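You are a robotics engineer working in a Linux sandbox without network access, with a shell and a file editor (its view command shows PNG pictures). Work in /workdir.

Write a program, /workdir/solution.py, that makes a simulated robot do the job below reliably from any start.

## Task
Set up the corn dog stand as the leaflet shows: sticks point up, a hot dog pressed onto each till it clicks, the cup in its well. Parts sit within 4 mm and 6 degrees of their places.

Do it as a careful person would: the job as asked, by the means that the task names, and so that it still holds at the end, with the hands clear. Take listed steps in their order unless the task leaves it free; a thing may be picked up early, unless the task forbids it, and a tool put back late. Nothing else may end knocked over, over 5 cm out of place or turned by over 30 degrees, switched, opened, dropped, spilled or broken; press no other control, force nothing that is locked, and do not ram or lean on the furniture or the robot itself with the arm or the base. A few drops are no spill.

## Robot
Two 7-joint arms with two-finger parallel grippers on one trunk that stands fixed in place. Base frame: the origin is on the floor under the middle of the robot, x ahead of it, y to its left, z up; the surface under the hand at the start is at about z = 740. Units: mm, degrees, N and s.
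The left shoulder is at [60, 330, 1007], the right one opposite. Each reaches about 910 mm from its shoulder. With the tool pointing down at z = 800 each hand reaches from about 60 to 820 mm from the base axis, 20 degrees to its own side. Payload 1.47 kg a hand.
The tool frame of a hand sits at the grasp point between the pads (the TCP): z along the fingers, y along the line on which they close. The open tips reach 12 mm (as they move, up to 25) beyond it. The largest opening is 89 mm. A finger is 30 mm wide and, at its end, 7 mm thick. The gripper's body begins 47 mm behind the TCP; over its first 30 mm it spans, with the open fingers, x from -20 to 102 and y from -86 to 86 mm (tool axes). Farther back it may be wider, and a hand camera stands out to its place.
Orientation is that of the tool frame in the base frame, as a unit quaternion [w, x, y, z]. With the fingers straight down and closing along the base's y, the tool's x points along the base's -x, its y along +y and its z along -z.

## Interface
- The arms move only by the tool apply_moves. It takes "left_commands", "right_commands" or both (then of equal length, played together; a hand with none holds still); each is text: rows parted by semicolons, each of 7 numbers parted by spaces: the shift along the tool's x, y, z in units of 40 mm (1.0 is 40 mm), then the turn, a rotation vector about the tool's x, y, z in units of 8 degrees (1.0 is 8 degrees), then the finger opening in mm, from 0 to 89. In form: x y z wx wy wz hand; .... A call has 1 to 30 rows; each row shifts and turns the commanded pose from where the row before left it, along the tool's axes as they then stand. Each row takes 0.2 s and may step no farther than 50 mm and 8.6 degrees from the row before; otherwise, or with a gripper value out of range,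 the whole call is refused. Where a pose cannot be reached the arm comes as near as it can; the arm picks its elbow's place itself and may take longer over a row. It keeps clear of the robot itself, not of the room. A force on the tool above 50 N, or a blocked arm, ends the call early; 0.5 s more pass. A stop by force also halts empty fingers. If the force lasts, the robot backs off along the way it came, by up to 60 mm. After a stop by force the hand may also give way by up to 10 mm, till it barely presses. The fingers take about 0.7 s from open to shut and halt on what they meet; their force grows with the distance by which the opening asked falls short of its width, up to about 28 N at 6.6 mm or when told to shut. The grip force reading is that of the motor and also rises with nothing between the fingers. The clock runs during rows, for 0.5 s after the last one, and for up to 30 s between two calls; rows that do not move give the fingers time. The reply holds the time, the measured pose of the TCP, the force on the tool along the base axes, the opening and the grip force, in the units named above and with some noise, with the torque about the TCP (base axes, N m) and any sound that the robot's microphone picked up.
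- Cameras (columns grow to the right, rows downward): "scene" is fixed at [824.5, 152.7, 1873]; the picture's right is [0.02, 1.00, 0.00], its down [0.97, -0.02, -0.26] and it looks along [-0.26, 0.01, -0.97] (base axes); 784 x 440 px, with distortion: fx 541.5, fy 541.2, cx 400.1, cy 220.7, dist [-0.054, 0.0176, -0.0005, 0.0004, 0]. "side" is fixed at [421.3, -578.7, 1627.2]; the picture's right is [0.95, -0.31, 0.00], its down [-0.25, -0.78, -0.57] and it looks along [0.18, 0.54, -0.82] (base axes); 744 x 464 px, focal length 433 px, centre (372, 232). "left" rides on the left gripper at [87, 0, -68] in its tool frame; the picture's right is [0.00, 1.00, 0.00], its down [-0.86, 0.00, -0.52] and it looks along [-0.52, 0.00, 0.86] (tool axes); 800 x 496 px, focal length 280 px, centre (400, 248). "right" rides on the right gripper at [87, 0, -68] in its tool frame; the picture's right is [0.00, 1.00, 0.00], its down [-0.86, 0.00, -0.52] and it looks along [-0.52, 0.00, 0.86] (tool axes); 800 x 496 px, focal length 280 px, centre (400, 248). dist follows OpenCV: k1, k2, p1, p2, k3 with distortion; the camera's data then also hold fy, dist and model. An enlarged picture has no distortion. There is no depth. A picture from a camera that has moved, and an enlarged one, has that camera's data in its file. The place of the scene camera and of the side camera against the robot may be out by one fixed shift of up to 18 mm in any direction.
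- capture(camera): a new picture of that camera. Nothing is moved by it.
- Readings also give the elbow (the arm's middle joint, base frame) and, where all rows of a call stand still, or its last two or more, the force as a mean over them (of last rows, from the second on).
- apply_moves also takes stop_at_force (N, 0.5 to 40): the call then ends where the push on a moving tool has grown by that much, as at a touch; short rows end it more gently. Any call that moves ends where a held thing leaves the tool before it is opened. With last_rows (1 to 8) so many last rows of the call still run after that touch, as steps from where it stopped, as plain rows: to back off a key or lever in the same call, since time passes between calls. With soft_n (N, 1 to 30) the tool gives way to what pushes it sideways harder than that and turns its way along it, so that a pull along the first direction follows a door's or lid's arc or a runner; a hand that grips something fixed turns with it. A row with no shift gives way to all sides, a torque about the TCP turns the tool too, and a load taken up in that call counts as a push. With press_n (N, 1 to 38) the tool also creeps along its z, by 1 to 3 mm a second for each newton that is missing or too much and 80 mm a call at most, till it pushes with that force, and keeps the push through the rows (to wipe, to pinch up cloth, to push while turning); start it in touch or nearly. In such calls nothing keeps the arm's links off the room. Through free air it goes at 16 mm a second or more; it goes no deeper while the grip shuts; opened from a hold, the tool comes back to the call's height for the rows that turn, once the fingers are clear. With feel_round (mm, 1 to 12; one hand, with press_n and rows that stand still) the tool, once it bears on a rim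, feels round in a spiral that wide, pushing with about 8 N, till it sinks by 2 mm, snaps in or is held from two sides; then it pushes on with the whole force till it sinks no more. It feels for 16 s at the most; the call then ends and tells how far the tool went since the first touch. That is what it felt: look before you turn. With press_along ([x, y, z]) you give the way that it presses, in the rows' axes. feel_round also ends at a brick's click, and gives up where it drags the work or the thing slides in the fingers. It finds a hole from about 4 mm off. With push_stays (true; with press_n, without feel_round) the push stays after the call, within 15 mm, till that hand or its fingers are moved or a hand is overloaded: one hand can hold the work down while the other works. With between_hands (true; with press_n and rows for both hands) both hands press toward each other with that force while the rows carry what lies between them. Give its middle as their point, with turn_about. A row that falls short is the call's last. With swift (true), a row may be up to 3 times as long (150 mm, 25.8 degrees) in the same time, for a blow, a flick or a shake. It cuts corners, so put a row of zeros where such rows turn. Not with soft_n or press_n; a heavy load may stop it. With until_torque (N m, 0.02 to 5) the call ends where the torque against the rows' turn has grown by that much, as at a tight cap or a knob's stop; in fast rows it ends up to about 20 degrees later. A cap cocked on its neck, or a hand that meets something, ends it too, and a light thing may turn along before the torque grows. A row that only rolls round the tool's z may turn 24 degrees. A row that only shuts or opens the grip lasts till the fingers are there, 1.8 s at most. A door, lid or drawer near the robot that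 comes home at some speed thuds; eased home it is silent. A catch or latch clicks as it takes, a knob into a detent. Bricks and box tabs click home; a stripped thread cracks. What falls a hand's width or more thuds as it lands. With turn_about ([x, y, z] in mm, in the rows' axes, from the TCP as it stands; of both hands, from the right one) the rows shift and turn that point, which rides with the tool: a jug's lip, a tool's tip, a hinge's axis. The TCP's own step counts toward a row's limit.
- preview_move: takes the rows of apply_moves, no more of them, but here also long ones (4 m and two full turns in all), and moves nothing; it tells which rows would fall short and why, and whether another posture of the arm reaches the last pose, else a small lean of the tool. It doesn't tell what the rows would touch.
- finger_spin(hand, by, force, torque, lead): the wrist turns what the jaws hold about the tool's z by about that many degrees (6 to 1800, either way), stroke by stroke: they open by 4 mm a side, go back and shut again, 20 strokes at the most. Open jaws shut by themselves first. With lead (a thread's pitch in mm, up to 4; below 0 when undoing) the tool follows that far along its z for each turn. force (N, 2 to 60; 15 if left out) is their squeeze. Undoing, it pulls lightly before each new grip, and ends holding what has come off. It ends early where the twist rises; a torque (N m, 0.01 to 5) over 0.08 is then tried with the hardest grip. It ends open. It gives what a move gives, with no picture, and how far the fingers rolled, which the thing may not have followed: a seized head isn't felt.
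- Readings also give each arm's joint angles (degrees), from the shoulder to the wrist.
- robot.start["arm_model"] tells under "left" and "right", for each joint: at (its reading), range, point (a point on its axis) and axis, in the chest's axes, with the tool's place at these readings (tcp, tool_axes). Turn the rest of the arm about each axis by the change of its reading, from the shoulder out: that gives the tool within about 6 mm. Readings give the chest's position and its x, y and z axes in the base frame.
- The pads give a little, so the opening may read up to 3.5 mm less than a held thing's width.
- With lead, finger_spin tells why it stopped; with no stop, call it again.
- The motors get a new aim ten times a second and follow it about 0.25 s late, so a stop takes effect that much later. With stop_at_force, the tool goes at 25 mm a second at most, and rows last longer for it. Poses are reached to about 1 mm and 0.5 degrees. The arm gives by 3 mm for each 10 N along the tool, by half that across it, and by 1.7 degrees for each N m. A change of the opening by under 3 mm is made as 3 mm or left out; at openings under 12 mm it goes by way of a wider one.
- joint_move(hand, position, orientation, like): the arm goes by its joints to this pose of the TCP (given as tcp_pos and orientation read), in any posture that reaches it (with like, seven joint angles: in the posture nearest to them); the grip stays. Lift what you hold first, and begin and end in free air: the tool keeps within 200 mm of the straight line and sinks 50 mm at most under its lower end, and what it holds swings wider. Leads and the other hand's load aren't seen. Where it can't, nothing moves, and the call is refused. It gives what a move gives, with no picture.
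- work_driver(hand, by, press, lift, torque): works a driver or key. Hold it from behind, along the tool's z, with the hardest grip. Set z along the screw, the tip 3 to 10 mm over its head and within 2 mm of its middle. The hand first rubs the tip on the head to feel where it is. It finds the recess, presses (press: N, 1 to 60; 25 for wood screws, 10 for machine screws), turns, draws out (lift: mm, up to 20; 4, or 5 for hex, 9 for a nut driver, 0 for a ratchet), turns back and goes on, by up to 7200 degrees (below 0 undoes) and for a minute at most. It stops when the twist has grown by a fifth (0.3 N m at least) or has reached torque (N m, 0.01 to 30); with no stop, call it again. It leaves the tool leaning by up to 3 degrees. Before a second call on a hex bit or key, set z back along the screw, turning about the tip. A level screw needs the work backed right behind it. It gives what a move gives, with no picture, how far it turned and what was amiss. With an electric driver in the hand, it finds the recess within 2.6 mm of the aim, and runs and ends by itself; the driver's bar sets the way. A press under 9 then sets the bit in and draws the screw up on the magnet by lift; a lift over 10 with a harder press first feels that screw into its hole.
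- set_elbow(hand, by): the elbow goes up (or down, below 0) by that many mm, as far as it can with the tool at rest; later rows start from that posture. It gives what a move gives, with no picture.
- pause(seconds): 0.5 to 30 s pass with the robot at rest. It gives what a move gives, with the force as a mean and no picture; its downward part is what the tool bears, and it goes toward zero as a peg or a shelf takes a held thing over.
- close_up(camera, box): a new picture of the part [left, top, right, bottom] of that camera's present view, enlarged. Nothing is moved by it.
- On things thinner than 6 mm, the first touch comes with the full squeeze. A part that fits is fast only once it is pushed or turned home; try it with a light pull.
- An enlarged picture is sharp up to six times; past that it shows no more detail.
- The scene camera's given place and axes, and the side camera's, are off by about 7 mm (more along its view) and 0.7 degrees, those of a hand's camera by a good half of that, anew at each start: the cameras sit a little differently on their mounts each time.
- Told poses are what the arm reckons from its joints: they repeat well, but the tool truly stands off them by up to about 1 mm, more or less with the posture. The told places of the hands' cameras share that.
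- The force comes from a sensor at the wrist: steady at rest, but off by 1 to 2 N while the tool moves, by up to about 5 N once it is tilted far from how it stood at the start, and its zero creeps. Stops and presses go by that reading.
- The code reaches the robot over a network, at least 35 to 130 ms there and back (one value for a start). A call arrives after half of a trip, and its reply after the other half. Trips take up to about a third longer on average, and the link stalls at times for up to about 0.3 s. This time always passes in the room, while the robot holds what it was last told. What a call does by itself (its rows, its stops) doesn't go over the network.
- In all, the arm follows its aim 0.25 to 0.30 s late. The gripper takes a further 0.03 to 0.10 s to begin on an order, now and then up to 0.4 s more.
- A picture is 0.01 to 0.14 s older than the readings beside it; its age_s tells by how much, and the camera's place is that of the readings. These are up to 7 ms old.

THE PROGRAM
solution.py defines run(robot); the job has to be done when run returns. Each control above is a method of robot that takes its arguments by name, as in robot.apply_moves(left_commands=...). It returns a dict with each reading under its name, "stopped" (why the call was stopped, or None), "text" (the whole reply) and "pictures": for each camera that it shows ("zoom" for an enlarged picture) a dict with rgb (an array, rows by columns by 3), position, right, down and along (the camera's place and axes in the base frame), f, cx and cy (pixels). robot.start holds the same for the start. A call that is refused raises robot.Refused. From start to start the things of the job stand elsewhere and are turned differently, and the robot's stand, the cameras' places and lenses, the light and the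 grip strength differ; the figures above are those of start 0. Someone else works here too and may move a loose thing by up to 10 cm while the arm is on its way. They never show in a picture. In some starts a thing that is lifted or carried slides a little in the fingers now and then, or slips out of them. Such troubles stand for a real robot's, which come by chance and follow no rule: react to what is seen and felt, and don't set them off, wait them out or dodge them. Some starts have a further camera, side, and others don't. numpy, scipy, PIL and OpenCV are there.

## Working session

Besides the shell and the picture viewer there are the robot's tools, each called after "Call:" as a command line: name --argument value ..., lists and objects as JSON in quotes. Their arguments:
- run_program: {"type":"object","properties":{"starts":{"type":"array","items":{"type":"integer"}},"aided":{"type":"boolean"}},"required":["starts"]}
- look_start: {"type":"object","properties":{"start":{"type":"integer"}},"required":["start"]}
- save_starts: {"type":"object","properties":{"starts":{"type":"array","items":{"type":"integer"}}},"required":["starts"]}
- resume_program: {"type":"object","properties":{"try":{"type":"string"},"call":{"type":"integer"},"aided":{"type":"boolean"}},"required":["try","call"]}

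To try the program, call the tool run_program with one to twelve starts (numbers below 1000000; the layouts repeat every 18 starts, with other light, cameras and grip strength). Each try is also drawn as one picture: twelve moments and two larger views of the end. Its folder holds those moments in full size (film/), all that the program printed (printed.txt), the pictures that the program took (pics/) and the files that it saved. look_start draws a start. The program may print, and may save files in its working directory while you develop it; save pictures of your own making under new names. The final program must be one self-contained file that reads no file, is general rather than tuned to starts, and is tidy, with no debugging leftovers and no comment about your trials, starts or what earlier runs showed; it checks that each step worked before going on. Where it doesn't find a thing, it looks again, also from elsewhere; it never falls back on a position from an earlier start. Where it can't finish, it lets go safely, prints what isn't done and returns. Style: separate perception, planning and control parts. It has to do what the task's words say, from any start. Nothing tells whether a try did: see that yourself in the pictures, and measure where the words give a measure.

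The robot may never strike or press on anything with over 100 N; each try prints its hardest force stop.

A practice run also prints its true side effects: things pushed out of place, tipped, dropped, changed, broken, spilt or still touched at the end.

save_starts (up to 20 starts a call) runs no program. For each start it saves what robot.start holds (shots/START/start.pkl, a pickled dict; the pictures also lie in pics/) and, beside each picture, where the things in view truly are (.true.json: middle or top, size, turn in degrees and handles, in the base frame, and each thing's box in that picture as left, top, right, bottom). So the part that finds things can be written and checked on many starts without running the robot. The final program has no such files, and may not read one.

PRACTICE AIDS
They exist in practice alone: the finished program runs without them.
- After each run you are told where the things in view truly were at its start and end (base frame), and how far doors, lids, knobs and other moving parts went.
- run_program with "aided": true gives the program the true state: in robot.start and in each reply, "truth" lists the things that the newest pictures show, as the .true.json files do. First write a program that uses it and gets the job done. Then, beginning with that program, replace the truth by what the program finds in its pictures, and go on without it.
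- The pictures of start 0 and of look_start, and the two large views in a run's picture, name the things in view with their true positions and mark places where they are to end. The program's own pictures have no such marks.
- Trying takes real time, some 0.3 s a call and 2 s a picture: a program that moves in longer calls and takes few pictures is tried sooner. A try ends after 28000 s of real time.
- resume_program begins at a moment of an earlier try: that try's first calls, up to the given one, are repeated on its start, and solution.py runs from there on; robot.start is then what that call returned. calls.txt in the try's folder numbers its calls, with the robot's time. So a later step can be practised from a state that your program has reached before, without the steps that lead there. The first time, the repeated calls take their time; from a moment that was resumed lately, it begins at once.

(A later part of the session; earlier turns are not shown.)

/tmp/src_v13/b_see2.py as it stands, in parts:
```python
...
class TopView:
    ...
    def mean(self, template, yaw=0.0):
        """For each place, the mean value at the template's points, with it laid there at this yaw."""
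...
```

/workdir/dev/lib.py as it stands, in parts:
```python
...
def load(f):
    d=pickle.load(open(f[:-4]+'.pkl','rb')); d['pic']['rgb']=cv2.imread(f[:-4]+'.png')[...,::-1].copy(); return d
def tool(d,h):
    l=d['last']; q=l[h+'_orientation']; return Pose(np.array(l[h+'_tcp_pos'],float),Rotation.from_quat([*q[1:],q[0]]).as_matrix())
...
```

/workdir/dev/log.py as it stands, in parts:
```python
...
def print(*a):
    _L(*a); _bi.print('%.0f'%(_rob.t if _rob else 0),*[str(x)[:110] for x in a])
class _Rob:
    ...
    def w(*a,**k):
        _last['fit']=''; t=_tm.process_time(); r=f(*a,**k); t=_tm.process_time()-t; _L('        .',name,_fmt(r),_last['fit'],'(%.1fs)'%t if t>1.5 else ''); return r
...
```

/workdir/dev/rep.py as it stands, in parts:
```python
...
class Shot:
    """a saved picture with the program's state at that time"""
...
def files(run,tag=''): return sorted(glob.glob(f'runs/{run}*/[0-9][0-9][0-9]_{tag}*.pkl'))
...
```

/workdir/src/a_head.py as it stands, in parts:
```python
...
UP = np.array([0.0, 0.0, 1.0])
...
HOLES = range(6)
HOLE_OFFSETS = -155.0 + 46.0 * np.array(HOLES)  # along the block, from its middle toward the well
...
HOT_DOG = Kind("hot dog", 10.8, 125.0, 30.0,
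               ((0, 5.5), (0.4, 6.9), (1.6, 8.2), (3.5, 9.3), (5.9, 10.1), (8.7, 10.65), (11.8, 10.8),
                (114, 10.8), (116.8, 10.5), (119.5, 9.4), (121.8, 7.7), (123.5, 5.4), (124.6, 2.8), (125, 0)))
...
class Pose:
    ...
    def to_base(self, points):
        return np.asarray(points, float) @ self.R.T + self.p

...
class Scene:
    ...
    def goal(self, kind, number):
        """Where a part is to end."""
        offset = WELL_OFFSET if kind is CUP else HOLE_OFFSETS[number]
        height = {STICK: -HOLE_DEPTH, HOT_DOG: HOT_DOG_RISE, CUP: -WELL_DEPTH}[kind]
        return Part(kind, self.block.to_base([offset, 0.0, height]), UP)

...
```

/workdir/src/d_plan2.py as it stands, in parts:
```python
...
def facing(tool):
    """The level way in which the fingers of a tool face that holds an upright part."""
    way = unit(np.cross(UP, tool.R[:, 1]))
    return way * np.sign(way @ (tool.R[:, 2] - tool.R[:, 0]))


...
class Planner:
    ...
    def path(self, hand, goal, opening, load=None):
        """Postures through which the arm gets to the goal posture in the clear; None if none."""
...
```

```bash
cd /workdir && cat > /tmp/st.py <<'EOF'
exec(open('/workdir/dev/rep.py').read())
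import re
R=[]
for run in sorted(glob.glob('runs/015_*')):
    run=os.path.basename(run); F=files(run)
    log=open(f'runs/{run}/log.txt').read().split('\n')
    for i,f in enumerate(F):
        if 'approach_hot' not in f: continue
        name=os.path.basename(f)[:-4]; k=next(j for j,l in enumerate(log) if name in l)
        rows=[]
        for l in log[k+2:]:
            if 'straighten' not in l or ' J ' in l: break
            rows.append(l)
        if not rows: continue
        s=Shot(run,f); sc=s.scene; d=facing(s.tool); left=np.cross(UP,d)
        B=[Shot(run,g).scene.block for g in F if 'rods_on_tray' in g][1]
        n=min(HOLES,key=lambda n:abs((sc.goal(HOT_DOG,n).foot-s.tool.p)@left)); h=B.to_base([HOLE_OFFSETS[n],0,119])
        def off(f):
            H=[t['centre']-h for t in pickle.load(open(f,'rb'))['truth'] if t['name']=='hot dog']; H=[o for o in H if np.linalg.norm(o)<10]
            return np.array([H[0]@d,H[0]@left]) if H else np.full(2,np.nan)
        est=sc.stand[HOT_DOG,n].middle-sc.goal(HOT_DOG,n).middle
        P=[np.array(re.search(r'\[(.*?)\]',l).group(1).split(),float) for l in rows]; w=[re.search(r' w (\S+) (\S+)',l).groups() for l in rows]
        mv=P[-2]-P[1] if len(rows)>3 else np.full(3,np.nan)
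        pre,post=off(f),off(F[i+1])
        R.append([*pre,*post,mv@d,mv@left])
        if len(R)<=34: print(run[9:],n,'pre',pre,'est',np.array([est@d,est@left]),'moved',np.array([mv@d,mv@left,mv[2]]),'post',post,w[1],'STOP' if 'STOP' in rows[0] else '')
R=np.array(R); print(len(R),np.isnan(R[:,4]).sum(),np.nanmean(R,0),np.nanstd(R,0)); ok=~np.isnan(R).any(1); print((R[ok,2:4]-R[ok,:2]-R[ok,4:]).mean(0),(R[ok,2:4]-R[ok,:2]-R[ok,4:]).std(0))
EOF
OMP_NUM_THREADS=1 python /tmp/st.py
```

```text
18 5 pre [ 3.7 -4.5] est [ 3.  -3.4] moved [-3.1  3.9  0. ] post [ 2.7 -4.6] ('21.6', '4.3') 
18 4 pre [-3.3  0.6] est [-3.9  1.1] moved [ 4.2 -0.4  0.4] post [-1.3  0.8] ('20.8', '0.5') 
18 3 pre [ 4.9 -2.6] est [ 4.  -2.1] moved [-4.9  2.2 -0.2] post [-3.2 -1.9] ('21.6', '4.4') 
18 2 pre [2.2 4.2] est [2.5 3.1] moved [-3.3 -2.6 -0.3] post [-1.9  2.5] ('20.8', '1.3') 
18 1 pre [ 3.4 -3.2] est [ 3.9 -2.6] moved [-4.6  2.1  0. ] post [-2.3  2.5] ('21.6', '4.1') 
18 0 pre [-4.2 -1. ] est [-3.4 -1.4] moved [ 3.5  1.8 -0.8] post [-2.  -0.6] ('20.8', '1.5') 
21 0 pre [-3.8  2.4] est [-5.   1.8] moved [ 6.3 -2.9  0. ] post [-0.6 -4.1] ('21.1', '2.8') 
21 1 pre [ 5.  -1.5] est [ 3.4 -2.2] moved [-3.5  2.5  0.6] post [3.7 0. ] ('21.1', '3.8') 
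21 2 pre [-3.5  2.8] est [-3.8  3.1] moved [ 4.5 -3.8  0.7] post [ 0.2 -1.2] ('21.8', '3.5') 
21 3 pre [-3.1 -1.1] est [-3.9  1.8] moved [ 4.4 -2.2  0.3] post [-3.1 -1.1] ('21.1', '1.0') 
21 4 pre [ 0.4 -5.2] est [ 0.4 -3.6] moved [-0.1  4.7  0.2] post [-0.7 -1.2] ('20.7', '2.4') 
21 5 pre [-4.3 -0.3] est [-1.8 -1.8] moved [ 2.4  2.  -0.4] post [-4.5  0.7] ('21.1', '3.6') 
22 5 pre [ 3.1 -3.6] est [ 3.7 -3.2] moved [-3.9  3.6 -0.3] post [-2.4 -0.3] ('21.1', '1.9') 
22 4 pre [ 4.3 -2.8] est [ 4.4 -2.7] moved [-4.7  2.7 -0.7] post [-3.  -3.1] ('21.1', '3.2') 
22 3 pre [3.9 0.3] est [ 4.4 -2.6] moved [-4.2  2.5 -0.3] post [-3.4 -0. ] ('21.1', '2.9') 
22 2 pre [ 3.8 -2.4] est [ 4.3 -2.7] moved [-4.9  4.1 -0.1] post [-4.3 -2.5] ('21.1', '2.7') 
22 1 pre [ 3.4 -4. ] est [ 4.2 -3.4] moved [-4.7  3.   0. ] post [-2.2  3.6] ('21.1', '2.9') 
22 0 pre [5.5 0.6] est [3.8 0.4] moved [-4.  -0.2  0.3] post [ 2.9 -0.5] ('21.1', '5.7') 
25 5 pre [ 1.7 -4.9] est [ 1.9 -4.9] moved [-2.7  4.9 -0.3] post [-3.6 -1.2] ('21.6', '4.1') 
25 4 pre [ 0.5 -5.1] est [ 0.7 -4.8] moved [-0.1  6.3  0.1] post [-3.6  1.8] ('20.7', '1.3') 
25 3 pre [-2.4  4. ] est [-2.5  3.6] moved [ 3.8 -5.3 -1.1] post [-3.6  3.4] ('21.6', '4.3') 
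25 2 pre [ 0.7 -4.9] est [ 1.1 -4.5] moved [-1.8  5.2 -0.2] post [-3.1  1.1] ('21.6', '3.5') 
25 1 pre [ 3.6 -1.3] est [ 3.2 -3.3] moved [-3.4  3.7 -0.2] post [-0.4  0.2] ('20.7', '0.9') 
25 0 pre [3.4 2.1] est [4.2 0.1] moved [-4.7 -0.5  0. ] post [-2.6  2.7] ('21.6', '3.7') 
27 5 pre [3.1 4.1] est [2.7 4. ] moved [-2.7 -4.2 -0.2] post [-2.8  2. ] ('20.7', '2.9') 
27 4 pre [-2.6 -4. ] est [-2.5 -3.7] moved [ 2.4  4.3 -0.2] post [-3.7 -1.4] ('21.2', '3.4') 
27 3 pre [ 2.2 -4. ] est [ 2.7 -4.1] moved [-3.1  3.7 -0.5] post [-3.5 -1.7] ('20.7', '1.5') 
27 2 pre [-0.6  4.3] est [1.1 4.6] moved [-1.1 -5.4  0. ] post [-3.4 -0.3] ('20.5', '2.3') 
27 1 pre [ 1.  -3.8] est [ 0.1 -2.1] moved [-0.6  3.8 -0.2] post [0.7 0.7] ('21.2', '2.3') 
29 5 pre [-2.1 -3.7] est [-2.3 -4.7] moved [2.7 6.1 0.3] post [-1.5  3.5] ('20.7', '1.8') 
29 4 pre [-1.1  5.1] est [-2.3  4.6] moved [ 3.2 -5.2  0.2] post [-0.1  5.2] ('21.1', '4.3') 
29 3 pre [-3.6 -0.8] est [-4.7 -1. ] moved [ 5.1  1.  -0.2] post [-3.6 -0.8] ('21.1', '6.5') 
29 2 pre [-0.3  4.2] est [-1.4  4.5] moved [ 2.3 -4.8  0.1] post [4.6 0.1] ('20.4', '1.3') 
29 1 pre [-3.2 -4.8] est [-2.1 -4. ] moved [ 1.4  4.2 -0.9] post [-3.9 -4. ] ('20.7', '1.0') 
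62 0 [ 0.4  0.2 -1.9 -0.1 -0.4 -0. ] [3.3 3.4 2.4 2.5 3.7 3.6]
[-1.8 -0.3] [2.  2.6]
```

```bash
cd /workdir && wc -l src/*.py dev/* && cat build.sh && cat src/a_head.py
```

```text
   267 src/a_head.py
   264 src/b_see.py
   156 src/b_see2.py
   208 src/b_see3.py
   194 src/c_plan.py
   367 src/d_plan2.py
   113 src/e_control.py
   349 src/f_job.py
   332 src/g_job2.py
    71 dev/aided1.py
     2 dev/all.py
    61 dev/base.py
     3 dev/brief.sh
    15 dev/grid.py
    34 dev/kin.py
    57 dev/lib.py
    80 dev/log.py
    27 dev/mkresume.py
    10 dev/mont.py
    24 dev/p1.py
    20 dev/p2.py
    32 dev/p3.py
    27 dev/p4.py
    28 dev/p4x.py
    19 dev/p5.py
    92 dev/p6.py
    31 dev/p7.py
    18 dev/plantest.py
    32 dev/reach.py
    70 dev/rep.py
     9 dev/t1.py
    13 dev/t2.py
    26 dev/t3.py
    13 dev/t4.py
    24 dev/t5.py
    11 dev/t6.py
    13 dev/t7.py
    23 dev/truth.py
    27 dev/x1.py
  3162 total
#!/bin/sh
cd /workdir; cat src/*.py > solution.py; for f in "$@"; do cat $f >> solution.py; done; python -c "import ast;ast.parse(open('solution.py').read())"; wc -l solution.py
"""Set up the corn dog stand: six sticks into the block, a hot dog onto each, the cup into its well.

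Units are mm, N and radians unless a name says otherwise; places are in the robot's base frame.
The file has five parts: geometry, perception, planning, control and the job itself.
"""
import copy
import itertools
from dataclasses import dataclass, field

import cv2
import numpy as np
from scipy import ndimage
from scipy.optimize import least_squares
from scipy.spatial.transform import Rotation

# ======================================================================================
# Geometry: the parts' dimensions and small helpers
# ======================================================================================

UP = np.array([0.0, 0.0, 1.0])
HANDS = ("left", "right")
NOMINAL_TABLE_Z = 740.0
ARM_ERROR = 0.8       # how far a hand may truly stand off its reading, along each axis

BLOCK_SIZE = (360.0, 100.0, 36.0)
HOLES = range(6)
HOLE_OFFSETS = -155.0 + 46.0 * np.array(HOLES)  # along the block, from its middle toward the well
HOLE_RADIUS, HOLE_DEPTH, CHAMFER = 3.5, 30.0, 2.0
HOT_DOG_RISE = 56.5                           # of a hot dog's foot over the block, once it has clicked
WELL_OFFSET, WELL_RADIUS, WELL_DEPTH = 137.0, 29.6, 24.0


@dataclass(frozen=True)
class Kind:
    """A kind of round part."""
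    name: str
    radius: float
    length: float
    opening: float        # finger opening for taking it and for letting it go
    profile: tuple        # (distance from the foot, radius) along its outside

    def radius_at(self, distances):
        return np.interp(distances, *np.array(self.profile).T)


STICK = Kind("stick", 2.9, 150.0, 20.0, ((0, 2.6), (0.6, 2.9), (138, 2.9), (150, 0.8)))
HOT_DOG = Kind("hot dog", 10.8, 125.0, 30.0,
               ((0, 5.5), (0.4, 6.9), (1.6, 8.2), (3.5, 9.3), (5.9, 10.1), (8.7, 10.65), (11.8, 10.8),
                (114, 10.8), (116.8, 10.5), (119.5, 9.4), (121.8, 7.7), (123.5, 5.4), (124.6, 2.8), (125, 0)))
CUP = Kind("cup", 29.0, 130.0, 67.0, ((0, 29), (130, 29)))
CUP_MOUTH = 27.5                              # its inner radius
PLACES = {STICK: HOLES, HOT_DOG: HOLES, CUP: range(1)}      # the numbers of each kind's places in the stand


@dataclass(frozen=True)
class Tray:
    """A plate with two notched rails across which six parts lie."""
    length: float
    width: float
    plate: float          # thickness of the plate
    rail_offset: float    # from the middle line to the middle of a rail
    rail_floor: float     # height of the rails
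    rail_top: float       # height of the pegs on them
    part_height: float    # height of the axis of a part in its notches


STICK_REST = Tray(260.0, 110.0, 6.0, 42.0, 18.0, 22.0, 21.0)
RIBBED_BOARD = Tray(270.0, 140.0, 6.0, 38.0, 9.5, 21.0, 20.3)
TRAY_OF = {STICK: STICK_REST, HOT_DOG: RIBBED_BOARD}
RAIL_WIDTH = 10.0
NOTCH_OFFSETS = 43.0 * (np.arange(6) - 2.5)
LEAFLET_WIDTH, LEAFLET_DEPTH, LEAFLET_HEIGHT = 430.0, 160.0, 267.0
LEAFLET_SLANT = np.hypot(LEAFLET_DEPTH, LEAFLET_HEIGHT)


def finger_reach(opening):
    """How far the fingertips stand beyond the TCP at the most; the fingers swing on links."""
    return np.sqrt(50.0 ** 2 - ((opening - 21.0) / 2) ** 2) - 25.0


def unit(vector):
    vector = np.asarray(vector, float)
    return vector / np.linalg.norm(vector, axis=-1, keepdims=True)


def heading(angle):
    return np.array([np.cos(angle), np.sin(angle), 0.0])


def bearing(vector):
    return float(np.arctan2(vector[1], vector[0]))


def turn(rotation_vector):
    return Rotation.from_rotvec(rotation_vector).as_matrix()


def axes_from(z_axis, x_hint):
    """The rotation matrix with this z axis and its x axis nearest to the hint."""
    z = unit(z_axis)
    x = unit(np.asarray(x_hint, float) - z * np.dot(x_hint, z))
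    return np.column_stack([x, np.cross(z, x), z])


def angle_between(a, b):
    return float(np.arccos(np.clip(np.dot(unit(a), unit(b)), -1.0, 1.0)))


def turn_between(axes, other):
    return float(np.arccos(np.clip((np.trace(axes.T @ other) - 1) / 2, -1.0, 1.0)))


def level(vector):
    return np.asarray(vector, float) * [1.0, 1.0, 0.0]


@dataclass(frozen=True, eq=False)
class Pose:
    """A frame: its origin and its axes as columns."""
    p: np.ndarray
    R: np.ndarray

    def to_base(self, points):
        return np.asarray(points, float) @ self.R.T + self.p

    def to_local(self, points):
        return (np.asarray(points, float) - self.p) @ self.R

    def shifted(self, shift):
        return Pose(self.p + shift, self.R)

    def __matmul__(self, other):
        return Pose(self.to_base(other.p), self.R @ other.R)

    def inverse(self):
        return Pose(-self.p @ self.R, self.R.T)


def flat_pose(x, y, z, yaw):
    return Pose(np.array([x, y, z], float), turn(UP * yaw))


def lies_within(pose, size, point):
    return bool((np.abs(pose.to_local(point)[:2]) < np.array(size) / 2).all())


def leaflet_face(leaflet):
    """The middle of the leaflet's face: z up its slope, x toward its back."""
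    slope = np.array([LEAFLET_DEPTH, 0.0, LEAFLET_HEIGHT])
    return leaflet @ Pose(slope / 2, axes_from(slope, [1, 0, 0]))


@dataclass(frozen=True, eq=False)
class Part:
    """A round part: its foot (the end that goes down) and the axis from there to its head."""
    kind: Kind
    foot: np.ndarray
    axis: np.ndarray
    girth: float = 1.0    # how thick it looks, against its kind; a squeezed hot dog is slimmer

    def at(self, distance):
        return self.foot + np.multiply.outer(distance, self.axis)

    @property
    def middle(self):
        return self.at(self.kind.length / 2)

    @property
    def head(self):
        return self.at(self.kind.length)

    def moved(self, pose):
        return Part(self.kind, pose.to_base(self.foot), pose.R @ self.axis, self.girth)

    def reversed(self):
        return Part(self.kind, self.head, -self.axis, self.girth)

    def gripped(self, tool):
        """The part as the closing fingers leave it: midway between the pads and along them."""
        distance, across = (tool.p - self.foot) @ self.axis, tool.R[:, 1]
        grip = self.at(distance) - across * ((self.at(distance) - tool.p) @ across)
        axis = unit(self.axis - across * (self.axis @ across))
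        return Part(self.kind, grip - distance * axis, axis, 0.94 if self.kind is HOT_DOG else 1.0)

    def motion_to(self, other):
        """The least motion that lays this part onto the other."""
        axes = Rotation.align_vectors([other.axis], [self.axis])[0].as_matrix()
        return Pose(other.middle - axes @ self.middle, axes)

    def distance_to(self, other):
        return float(max(np.linalg.norm(self.foot - other.foot), np.linalg.norm(self.head - other.head)))

    def hides(self, eye, points, margin=0.7):
        """Which of the points lie behind the part, seen from the eye."""
        start, rays = eye - self.foot, points - eye
        height, climbs = start @ self.axis, rays @ self.axis + 1e-9
        start, rays = start - height * self.axis, rays - np.outer(climbs, self.axis)
        a, b = (rays ** 2).sum(1) + 1e-9, rays @ start
        root = np.sqrt(np.maximum(b ** 2 - a * (start @ start - (self.kind.radius + margin) ** 2), 0.0))
        ends = (np.array([[-margin], [self.kind.length + margin]]) - height) / climbs
        return (np.maximum((-b - root) / a, ends.min(0)).clip(0.0)
                < np.minimum((-b + root) / a, ends.max(0)).clip(None, 1.0))


@dataclass
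class Scene:
    """What is known of the table."""
    table_z: float = NOMINAL_TABLE_Z
    block: Pose = None                             # middle of the top face, x toward the well
    trays: dict = field(default_factory=dict)      # Tray -> Pose on the table, x along the rails
    leaflet: Pose = None                           # middle of its front foot, x toward its back
    loose: list = field(default_factory=list)      # the parts that lie or stand about
    stand: dict = field(default_factory=dict)      # (kind, number of a place) -> the part that stands there
    doubt: float = 0.0                             # how far off all of these places may be

    def goal(self, kind, number):
        """Where a part is to end."""
        offset = WELL_OFFSET if kind is CUP else HOLE_OFFSETS[number]
        height = {STICK: -HOLE_DEPTH, HOT_DOG: HOT_DOG_RISE, CUP: -WELL_DEPTH}[kind]
        return Part(kind, self.block.to_base([offset, 0.0, height]), UP)

    def vacant(self, kind):
        return [number for number in PLACES[kind] if (kind, number) not in self.stand]

    def loose_of(self, kind):
        return [part for part in self.loose if part.kind is kind]

    def set_loose(self, kind, parts):
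        self.loose = [part for part in self.loose if part.kind is not kind] + parts

    def parts(self):
        return [*self.loose, *self.stand.values()]

    def on_block(self, point):
        return lies_within(self.block, BLOCK_SIZE[:2], point)

    def tray_under(self, point):
        for tray, pose in self.trays.items():
            if lies_within(pose, (tray.length, tray.width), point):
                return tray
        return None

    def resting_height(self, kind, point):
        """How high the axis of a part is likely to be that lies at this place."""
        tray = self.tray_under(point)
        if tray and tray is TRAY_OF.get(kind):
            return self.table_z + tray.part_height
        return self.table_z + kind.radius + (tray.rail_top if tray else BLOCK_SIZE[2] * self.on_block(point))

    def in_notch(self, part):
        if part.kind not in TRAY_OF:
            return False
        ends = self.trays[TRAY_OF[part.kind]].to_local([part.foot, part.head])
        return abs(ends[:, 1].mean()) < 30.0 and np.abs(ends[:, :1] - NOTCH_OFFSETS).max(0).min() < 9.0

    def move_block(self, pose):
        """Note that the block, with all that stands in it, is at this pose."""
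        self.stand = {place: part.moved(pose @ self.block.inverse()) for place, part in self.stand.items()}
        self.block = pose

    def move_tray(self, tray, pose):
        """Note that the tray, with all that lies on it, is at this pose."""
        if tray in self.trays:
            motion = pose @ self.trays[tray].inverse()
            self.loose = [part.moved(motion) if self.tray_under(part.middle) is tray else part
                          for part in self.loose]
        self.trays[tray] = pose
```

```bash
cd /workdir && cat src/c_plan.py
```

```text
# ======================================================================================
# Planning: arm model, clearance, grasps and paths
# ======================================================================================

JOINT_MARGIN = np.radians(7.0)
TRANSIT_CLEARANCE = 14.0
ARM_STRETCH = 725.0


class ArmModel:
    """Forward and inverse kinematics of one arm, for many postures at once."""

    def __init__(self, model, chest):
        self.reference = np.radians(model["at"])
        self.low, self.high = np.radians(np.array(model["range"], float)).T
        self.points = chest.to_base(model["point"])
        self.axes = unit(np.array(model["axis"], float) @ chest.R.T)
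        tool_axes = Rotation.from_matrix(np.array(model["tool_axes"], float).T).as_matrix()
        self.tool = chest @ Pose(np.array(model["tcp"], float), tool_axes)
        self.skew = np.cross(np.eye(3), self.axes[:, None, :])
        self._tabulate_postures()

    def _tabulate_postures(self):
        low = np.maximum(self.low, np.radians([-110, -40, -110, 35, -170, -90, -170]))
        high = np.minimum(self.high, np.radians([110, 95, 110, 165, 170, 150, 170]))
        postures = np.random.default_rng(0).uniform(low, high, (60000, 7))
        tcp, axes, joints, _ = self.forward(postures)
        useful = (tcp[:, 0] > 200) & (tcp[:, 2] > 650) & (axes[:, 2, 2] < 0.2) & (joints[:, 3, 2] > 1030)
        self.table = postures[useful]
        self.table_keys = self._keys(tcp[useful], axes[useful])

    @staticmethod
    def _keys(tcp, axes):
        wrist = tcp - 240.0 * axes[:, :, 2]
        return np.hstack([wrist / 250.0, axes[:, :, 2], 0.6 * axes[:, :, 0]])

    def forward(self, postures):
        """TCP, tool axes, and a point and the direction of each joint's axis."""
        change = np.atleast_2d(postures) - self.reference
        count = len(change)
        axes, shift = np.tile(np.eye(3), (count, 1, 1)), np.zeros((count, 3))
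        points, directions = np.empty((count, 7, 3)), np.empty((count, 7, 3))
        for j, skew in enumerate(self.skew):
            points[:, j] = axes @ self.points[j] + shift
            directions[:, j] = axes @ self.axes[j]
            angle = change[:, j, None, None]
            axes = axes @ (np.eye(3) + np.sin(angle) * skew + (1 - np.cos(angle)) * (skew @ skew))
            shift = points[:, j] - axes @ self.points[j]
        return axes @ self.tool.p + shift, axes @ self.tool.R, points, directions

    def pose(self, posture):
        tcp, axes, _, _ = self.forward(posture)
        return Pose(tcp[0], axes[0])

    def solve(self, tcp, axes, seeds, rounds=25, margin=JOINT_MARGIN):
        """Postures near the seeds that reach the poses, and which of them truly do."""
        low, high = self.low + margin, self.high - margin
        postures = np.clip(np.atleast_2d(seeds), low, high)
        for remaining in range(rounds, -1, -1):
            at, now, points, directions = self.forward(postures)
            twist = Rotation.from_matrix(axes @ now.transpose(0, 2, 1)).as_rotvec()
            error = np.hstack([(tcp - at) / 250.0, twist])
            size = (error ** 2).sum(1)
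            if remaining == 0 or size.max() < 1e-8:
                return postures, size < 1e-5
            jacobian = np.concatenate([np.cross(directions, at[:, None] - points) / 250.0, directions], 2)
            step = self._damped_step(jacobian, error, size)
            stuck = ((postures <= low) & (step < 0)) | ((postures >= high) & (step > 0))
            if stuck.any():
                step = self._damped_step(jacobian * ~stuck[:, :, None], error, size)
            step *= 0.5 / np.maximum(np.abs(step).max(1, keepdims=True), 0.5)
            postures = np.clip(postures + step, low, high)

    @staticmethod
    def _damped_step(jacobian, error, size):
        normal = jacobian.transpose(0, 2, 1) @ jacobian + (1e-4 + 0.05 * size)[:, None, None] * np.eye(6)
        return (jacobian @ np.linalg.solve(normal, error[:, :, None]))[:, :, 0]

    def may_reach(self, pose):
        """A quick test: is the flange near enough to the shoulder?"""
        return np.linalg.norm(pose.p - 150.0 * pose.R[:, 2] - self.points[0]) < ARM_STRETCH

    def seeds(self, pose, count):
        distance = ((self.table_keys - self._keys(pose.p[None], pose.R[None])) ** 2).sum(1)
        return self.table[np.argpartition(distance, count)[:count]]

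    def strain(self, postures):
        """How awkward postures are: near a joint's end, stretched, wrist straight or elbow low."""
        degrees = np.degrees(postures)
        room = np.degrees(np.minimum(postures - self.low, self.high - postures))
        elbow_z = self.forward(postures)[2][:, 3, 2]
        return ((np.clip(22 - room, 0, None) ** 2).sum(1) / 250
                + np.clip(52 - degrees[:, 3], 0, None) ** 2 / 150
                + np.clip(25 - np.abs(degrees[:, 5]), 0, None) ** 2 / 300
                + np.clip(1200 - elbow_z, 0, None) ** 2 / 15000
                + np.clip(-degrees[:, 1] - 20, 0, None) ** 2 / 1000)

    def link_balls(self, postures):
        """Balls that cover the arm from the shoulder to the wrist: centres and radii."""
        _, axes, points, directions = self.forward(postures)
        shoulder, elbow, wrist = points[:, 1], points[:, 3], points[:, 5]
        forearm = directions[:, 4] * np.sign(((elbow - wrist) * directions[:, 4]).sum(1))[:, None]
        centres = [shoulder - 200 * UP, shoulder - 100 * UP, shoulder, (shoulder + points[:, 2]) / 2,
                   points[:, 2], elbow]
        centres += [wrist + distance * forearm for distance in (300, 230, 160, 90, 0)]
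        centres.append(points[:, 6] - 85 * axes[:, :, 2])
        return np.stack(centres, 1), np.array([70, 70, 90, 80, 75, 85, 62, 58, 58, 72, 72, 56], float)


def hand_balls(opening):
    """Balls that cover the gripper, in the tool frame; those of the bulky parts are generous."""
    tip, half = finger_reach(opening), opening / 2
    balls = []
    for side in (-1, 1):
        balls += [(x, side * (half + 3.5), tip - back, 3.5)
                  for x in (-11.5, -4, 4, 11.5) for back in (3.5, 10, 18, 27, 36)]
        balls += [(x, side * (half + 9.5), tip - back, 4.0) for x in (-4.5, 4.5) for back in (12, 20, 28, 36)]
        knuckle = np.array([half + 10, tip - 49])
        corner = np.array([half + 45 - 0.11 * opening, tip - 67 - 0.17 * opening])
        balls += [(x, side * y, z, 8.5) for x in (-6, 6) for y, z in np.linspace(knuckle, corner, 5)]
    balls += [(x, y, -62, 21) for x in (-5, 11) for y in (-36, -18, 0, 18, 36)]
    balls += [(0, y, -90, 34) for y in (-27, 0, 27)]
    balls += [(0, y, z, 42) for y in (-16, 16) for z in (-120, -150)]
    balls += [(0, 0, z, 48) for z in (-185, -220)]
    balls += [(-45, y, z, 19) for y in (-6, 6) for z in (-88, -112)]
    balls += [(91, 0, -81, 27), (68, 0, -101, 13), (50, 0, -112, 13)]
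    balls = np.array(balls, float)
    return balls[:, :3], balls[:, 3]


def part_balls(part):
    kind = part.kind
    inset = kind.radius * (0.3 if kind is CUP else 1.0)
    count = int(kind.length / max(kind.radius, 8.0)) + 1
    return part.at(np.linspace(inset, kind.length - inset, count)), np.full(count, kind.radius)


class Obstacles:
    """The table and what stands on it, as solids with a distance to any point."""

    def __init__(self, scene, without=()):
        self.table_z, self.doubt = scene.table_z, scene.doubt
        self.parts = [part for part in scene.parts() if not any(part is other for other in without)]
        self.boxes = []
        if scene.block:
            self._add_box(scene.block, (0, 0, -BLOCK_SIZE[2] / 2), BLOCK_SIZE)
        for tray, pose in scene.trays.items():
            self._add_box(pose, (0, 0, tray.plate / 2), (tray.length, tray.width, tray.plate))
            for side in (-1, 1):
                self._add_box(pose, (0, side * tray.rail_offset, tray.rail_top / 2),
                              (tray.length, RAIL_WIDTH, tray.rail_top))
        if scene.leaflet:
            self._add_box(leaflet_face(scene.leaflet), (85, 0, 0), (200, LEAFLET_WIDTH + 30, LEAFLET_SLANT + 30))

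    def _add_box(self, pose, centre, size):
        self.boxes.append((Pose(pose.to_base(centre), pose.R), np.array(size) / 2))

    def clearance(self, centres, radii):
        """For each set of balls (the last two axes of centres), its least gap to anything."""
        flat = centres.reshape(-1, 3)
        sizes = np.broadcast_to(radii, centres.shape[:-1]).ravel()
        gap = flat[:, 2] - self.table_z
        low = np.flatnonzero(gap - sizes < 340.0)
        gap[low] = np.minimum(gap[low], self.distances(flat[low])) - self.doubt
        return (gap - sizes).reshape(centres.shape[:-1]).min(-1)

    def distances(self, points):
        """From each point to the nearest thing on the table."""
        nearest = np.full(len(points), np.inf)
        for pose, half in self.boxes:
            nearest = np.minimum(nearest, self._outside(np.abs(pose.to_local(points)) - half))
        for part in self.parts:
            offset = points - part.middle
            along = offset @ part.axis
            across = np.sqrt(np.maximum((offset ** 2).sum(1) - along ** 2, 0.0))
            beyond = np.column_stack([across - part.kind.radius, np.abs(along) - part.kind.length / 2])
            nearest = np.minimum(nearest, self._outside(beyond))
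        return nearest

    @staticmethod
    def _outside(beyond):
        return np.sqrt((np.maximum(beyond, 0.0) ** 2).sum(1)) + np.minimum(beyond.max(1), 0.0)

    def hand_clearance(self, poses, opening, load=None):
        """The least gap of the gripper, and of the part that it holds, at each pose."""
        centres, radii = loaded_hand_balls(opening, load)
        return self.clearance(np.stack([pose.to_base(centres) for pose in poses]), radii)


def loaded_hand_balls(opening, load):
    balls = [hand_balls(opening)] + ([part_balls(load)] if load else [])
    return np.vstack([b[0] for b in balls]), np.concatenate([b[1] for b in balls])
```

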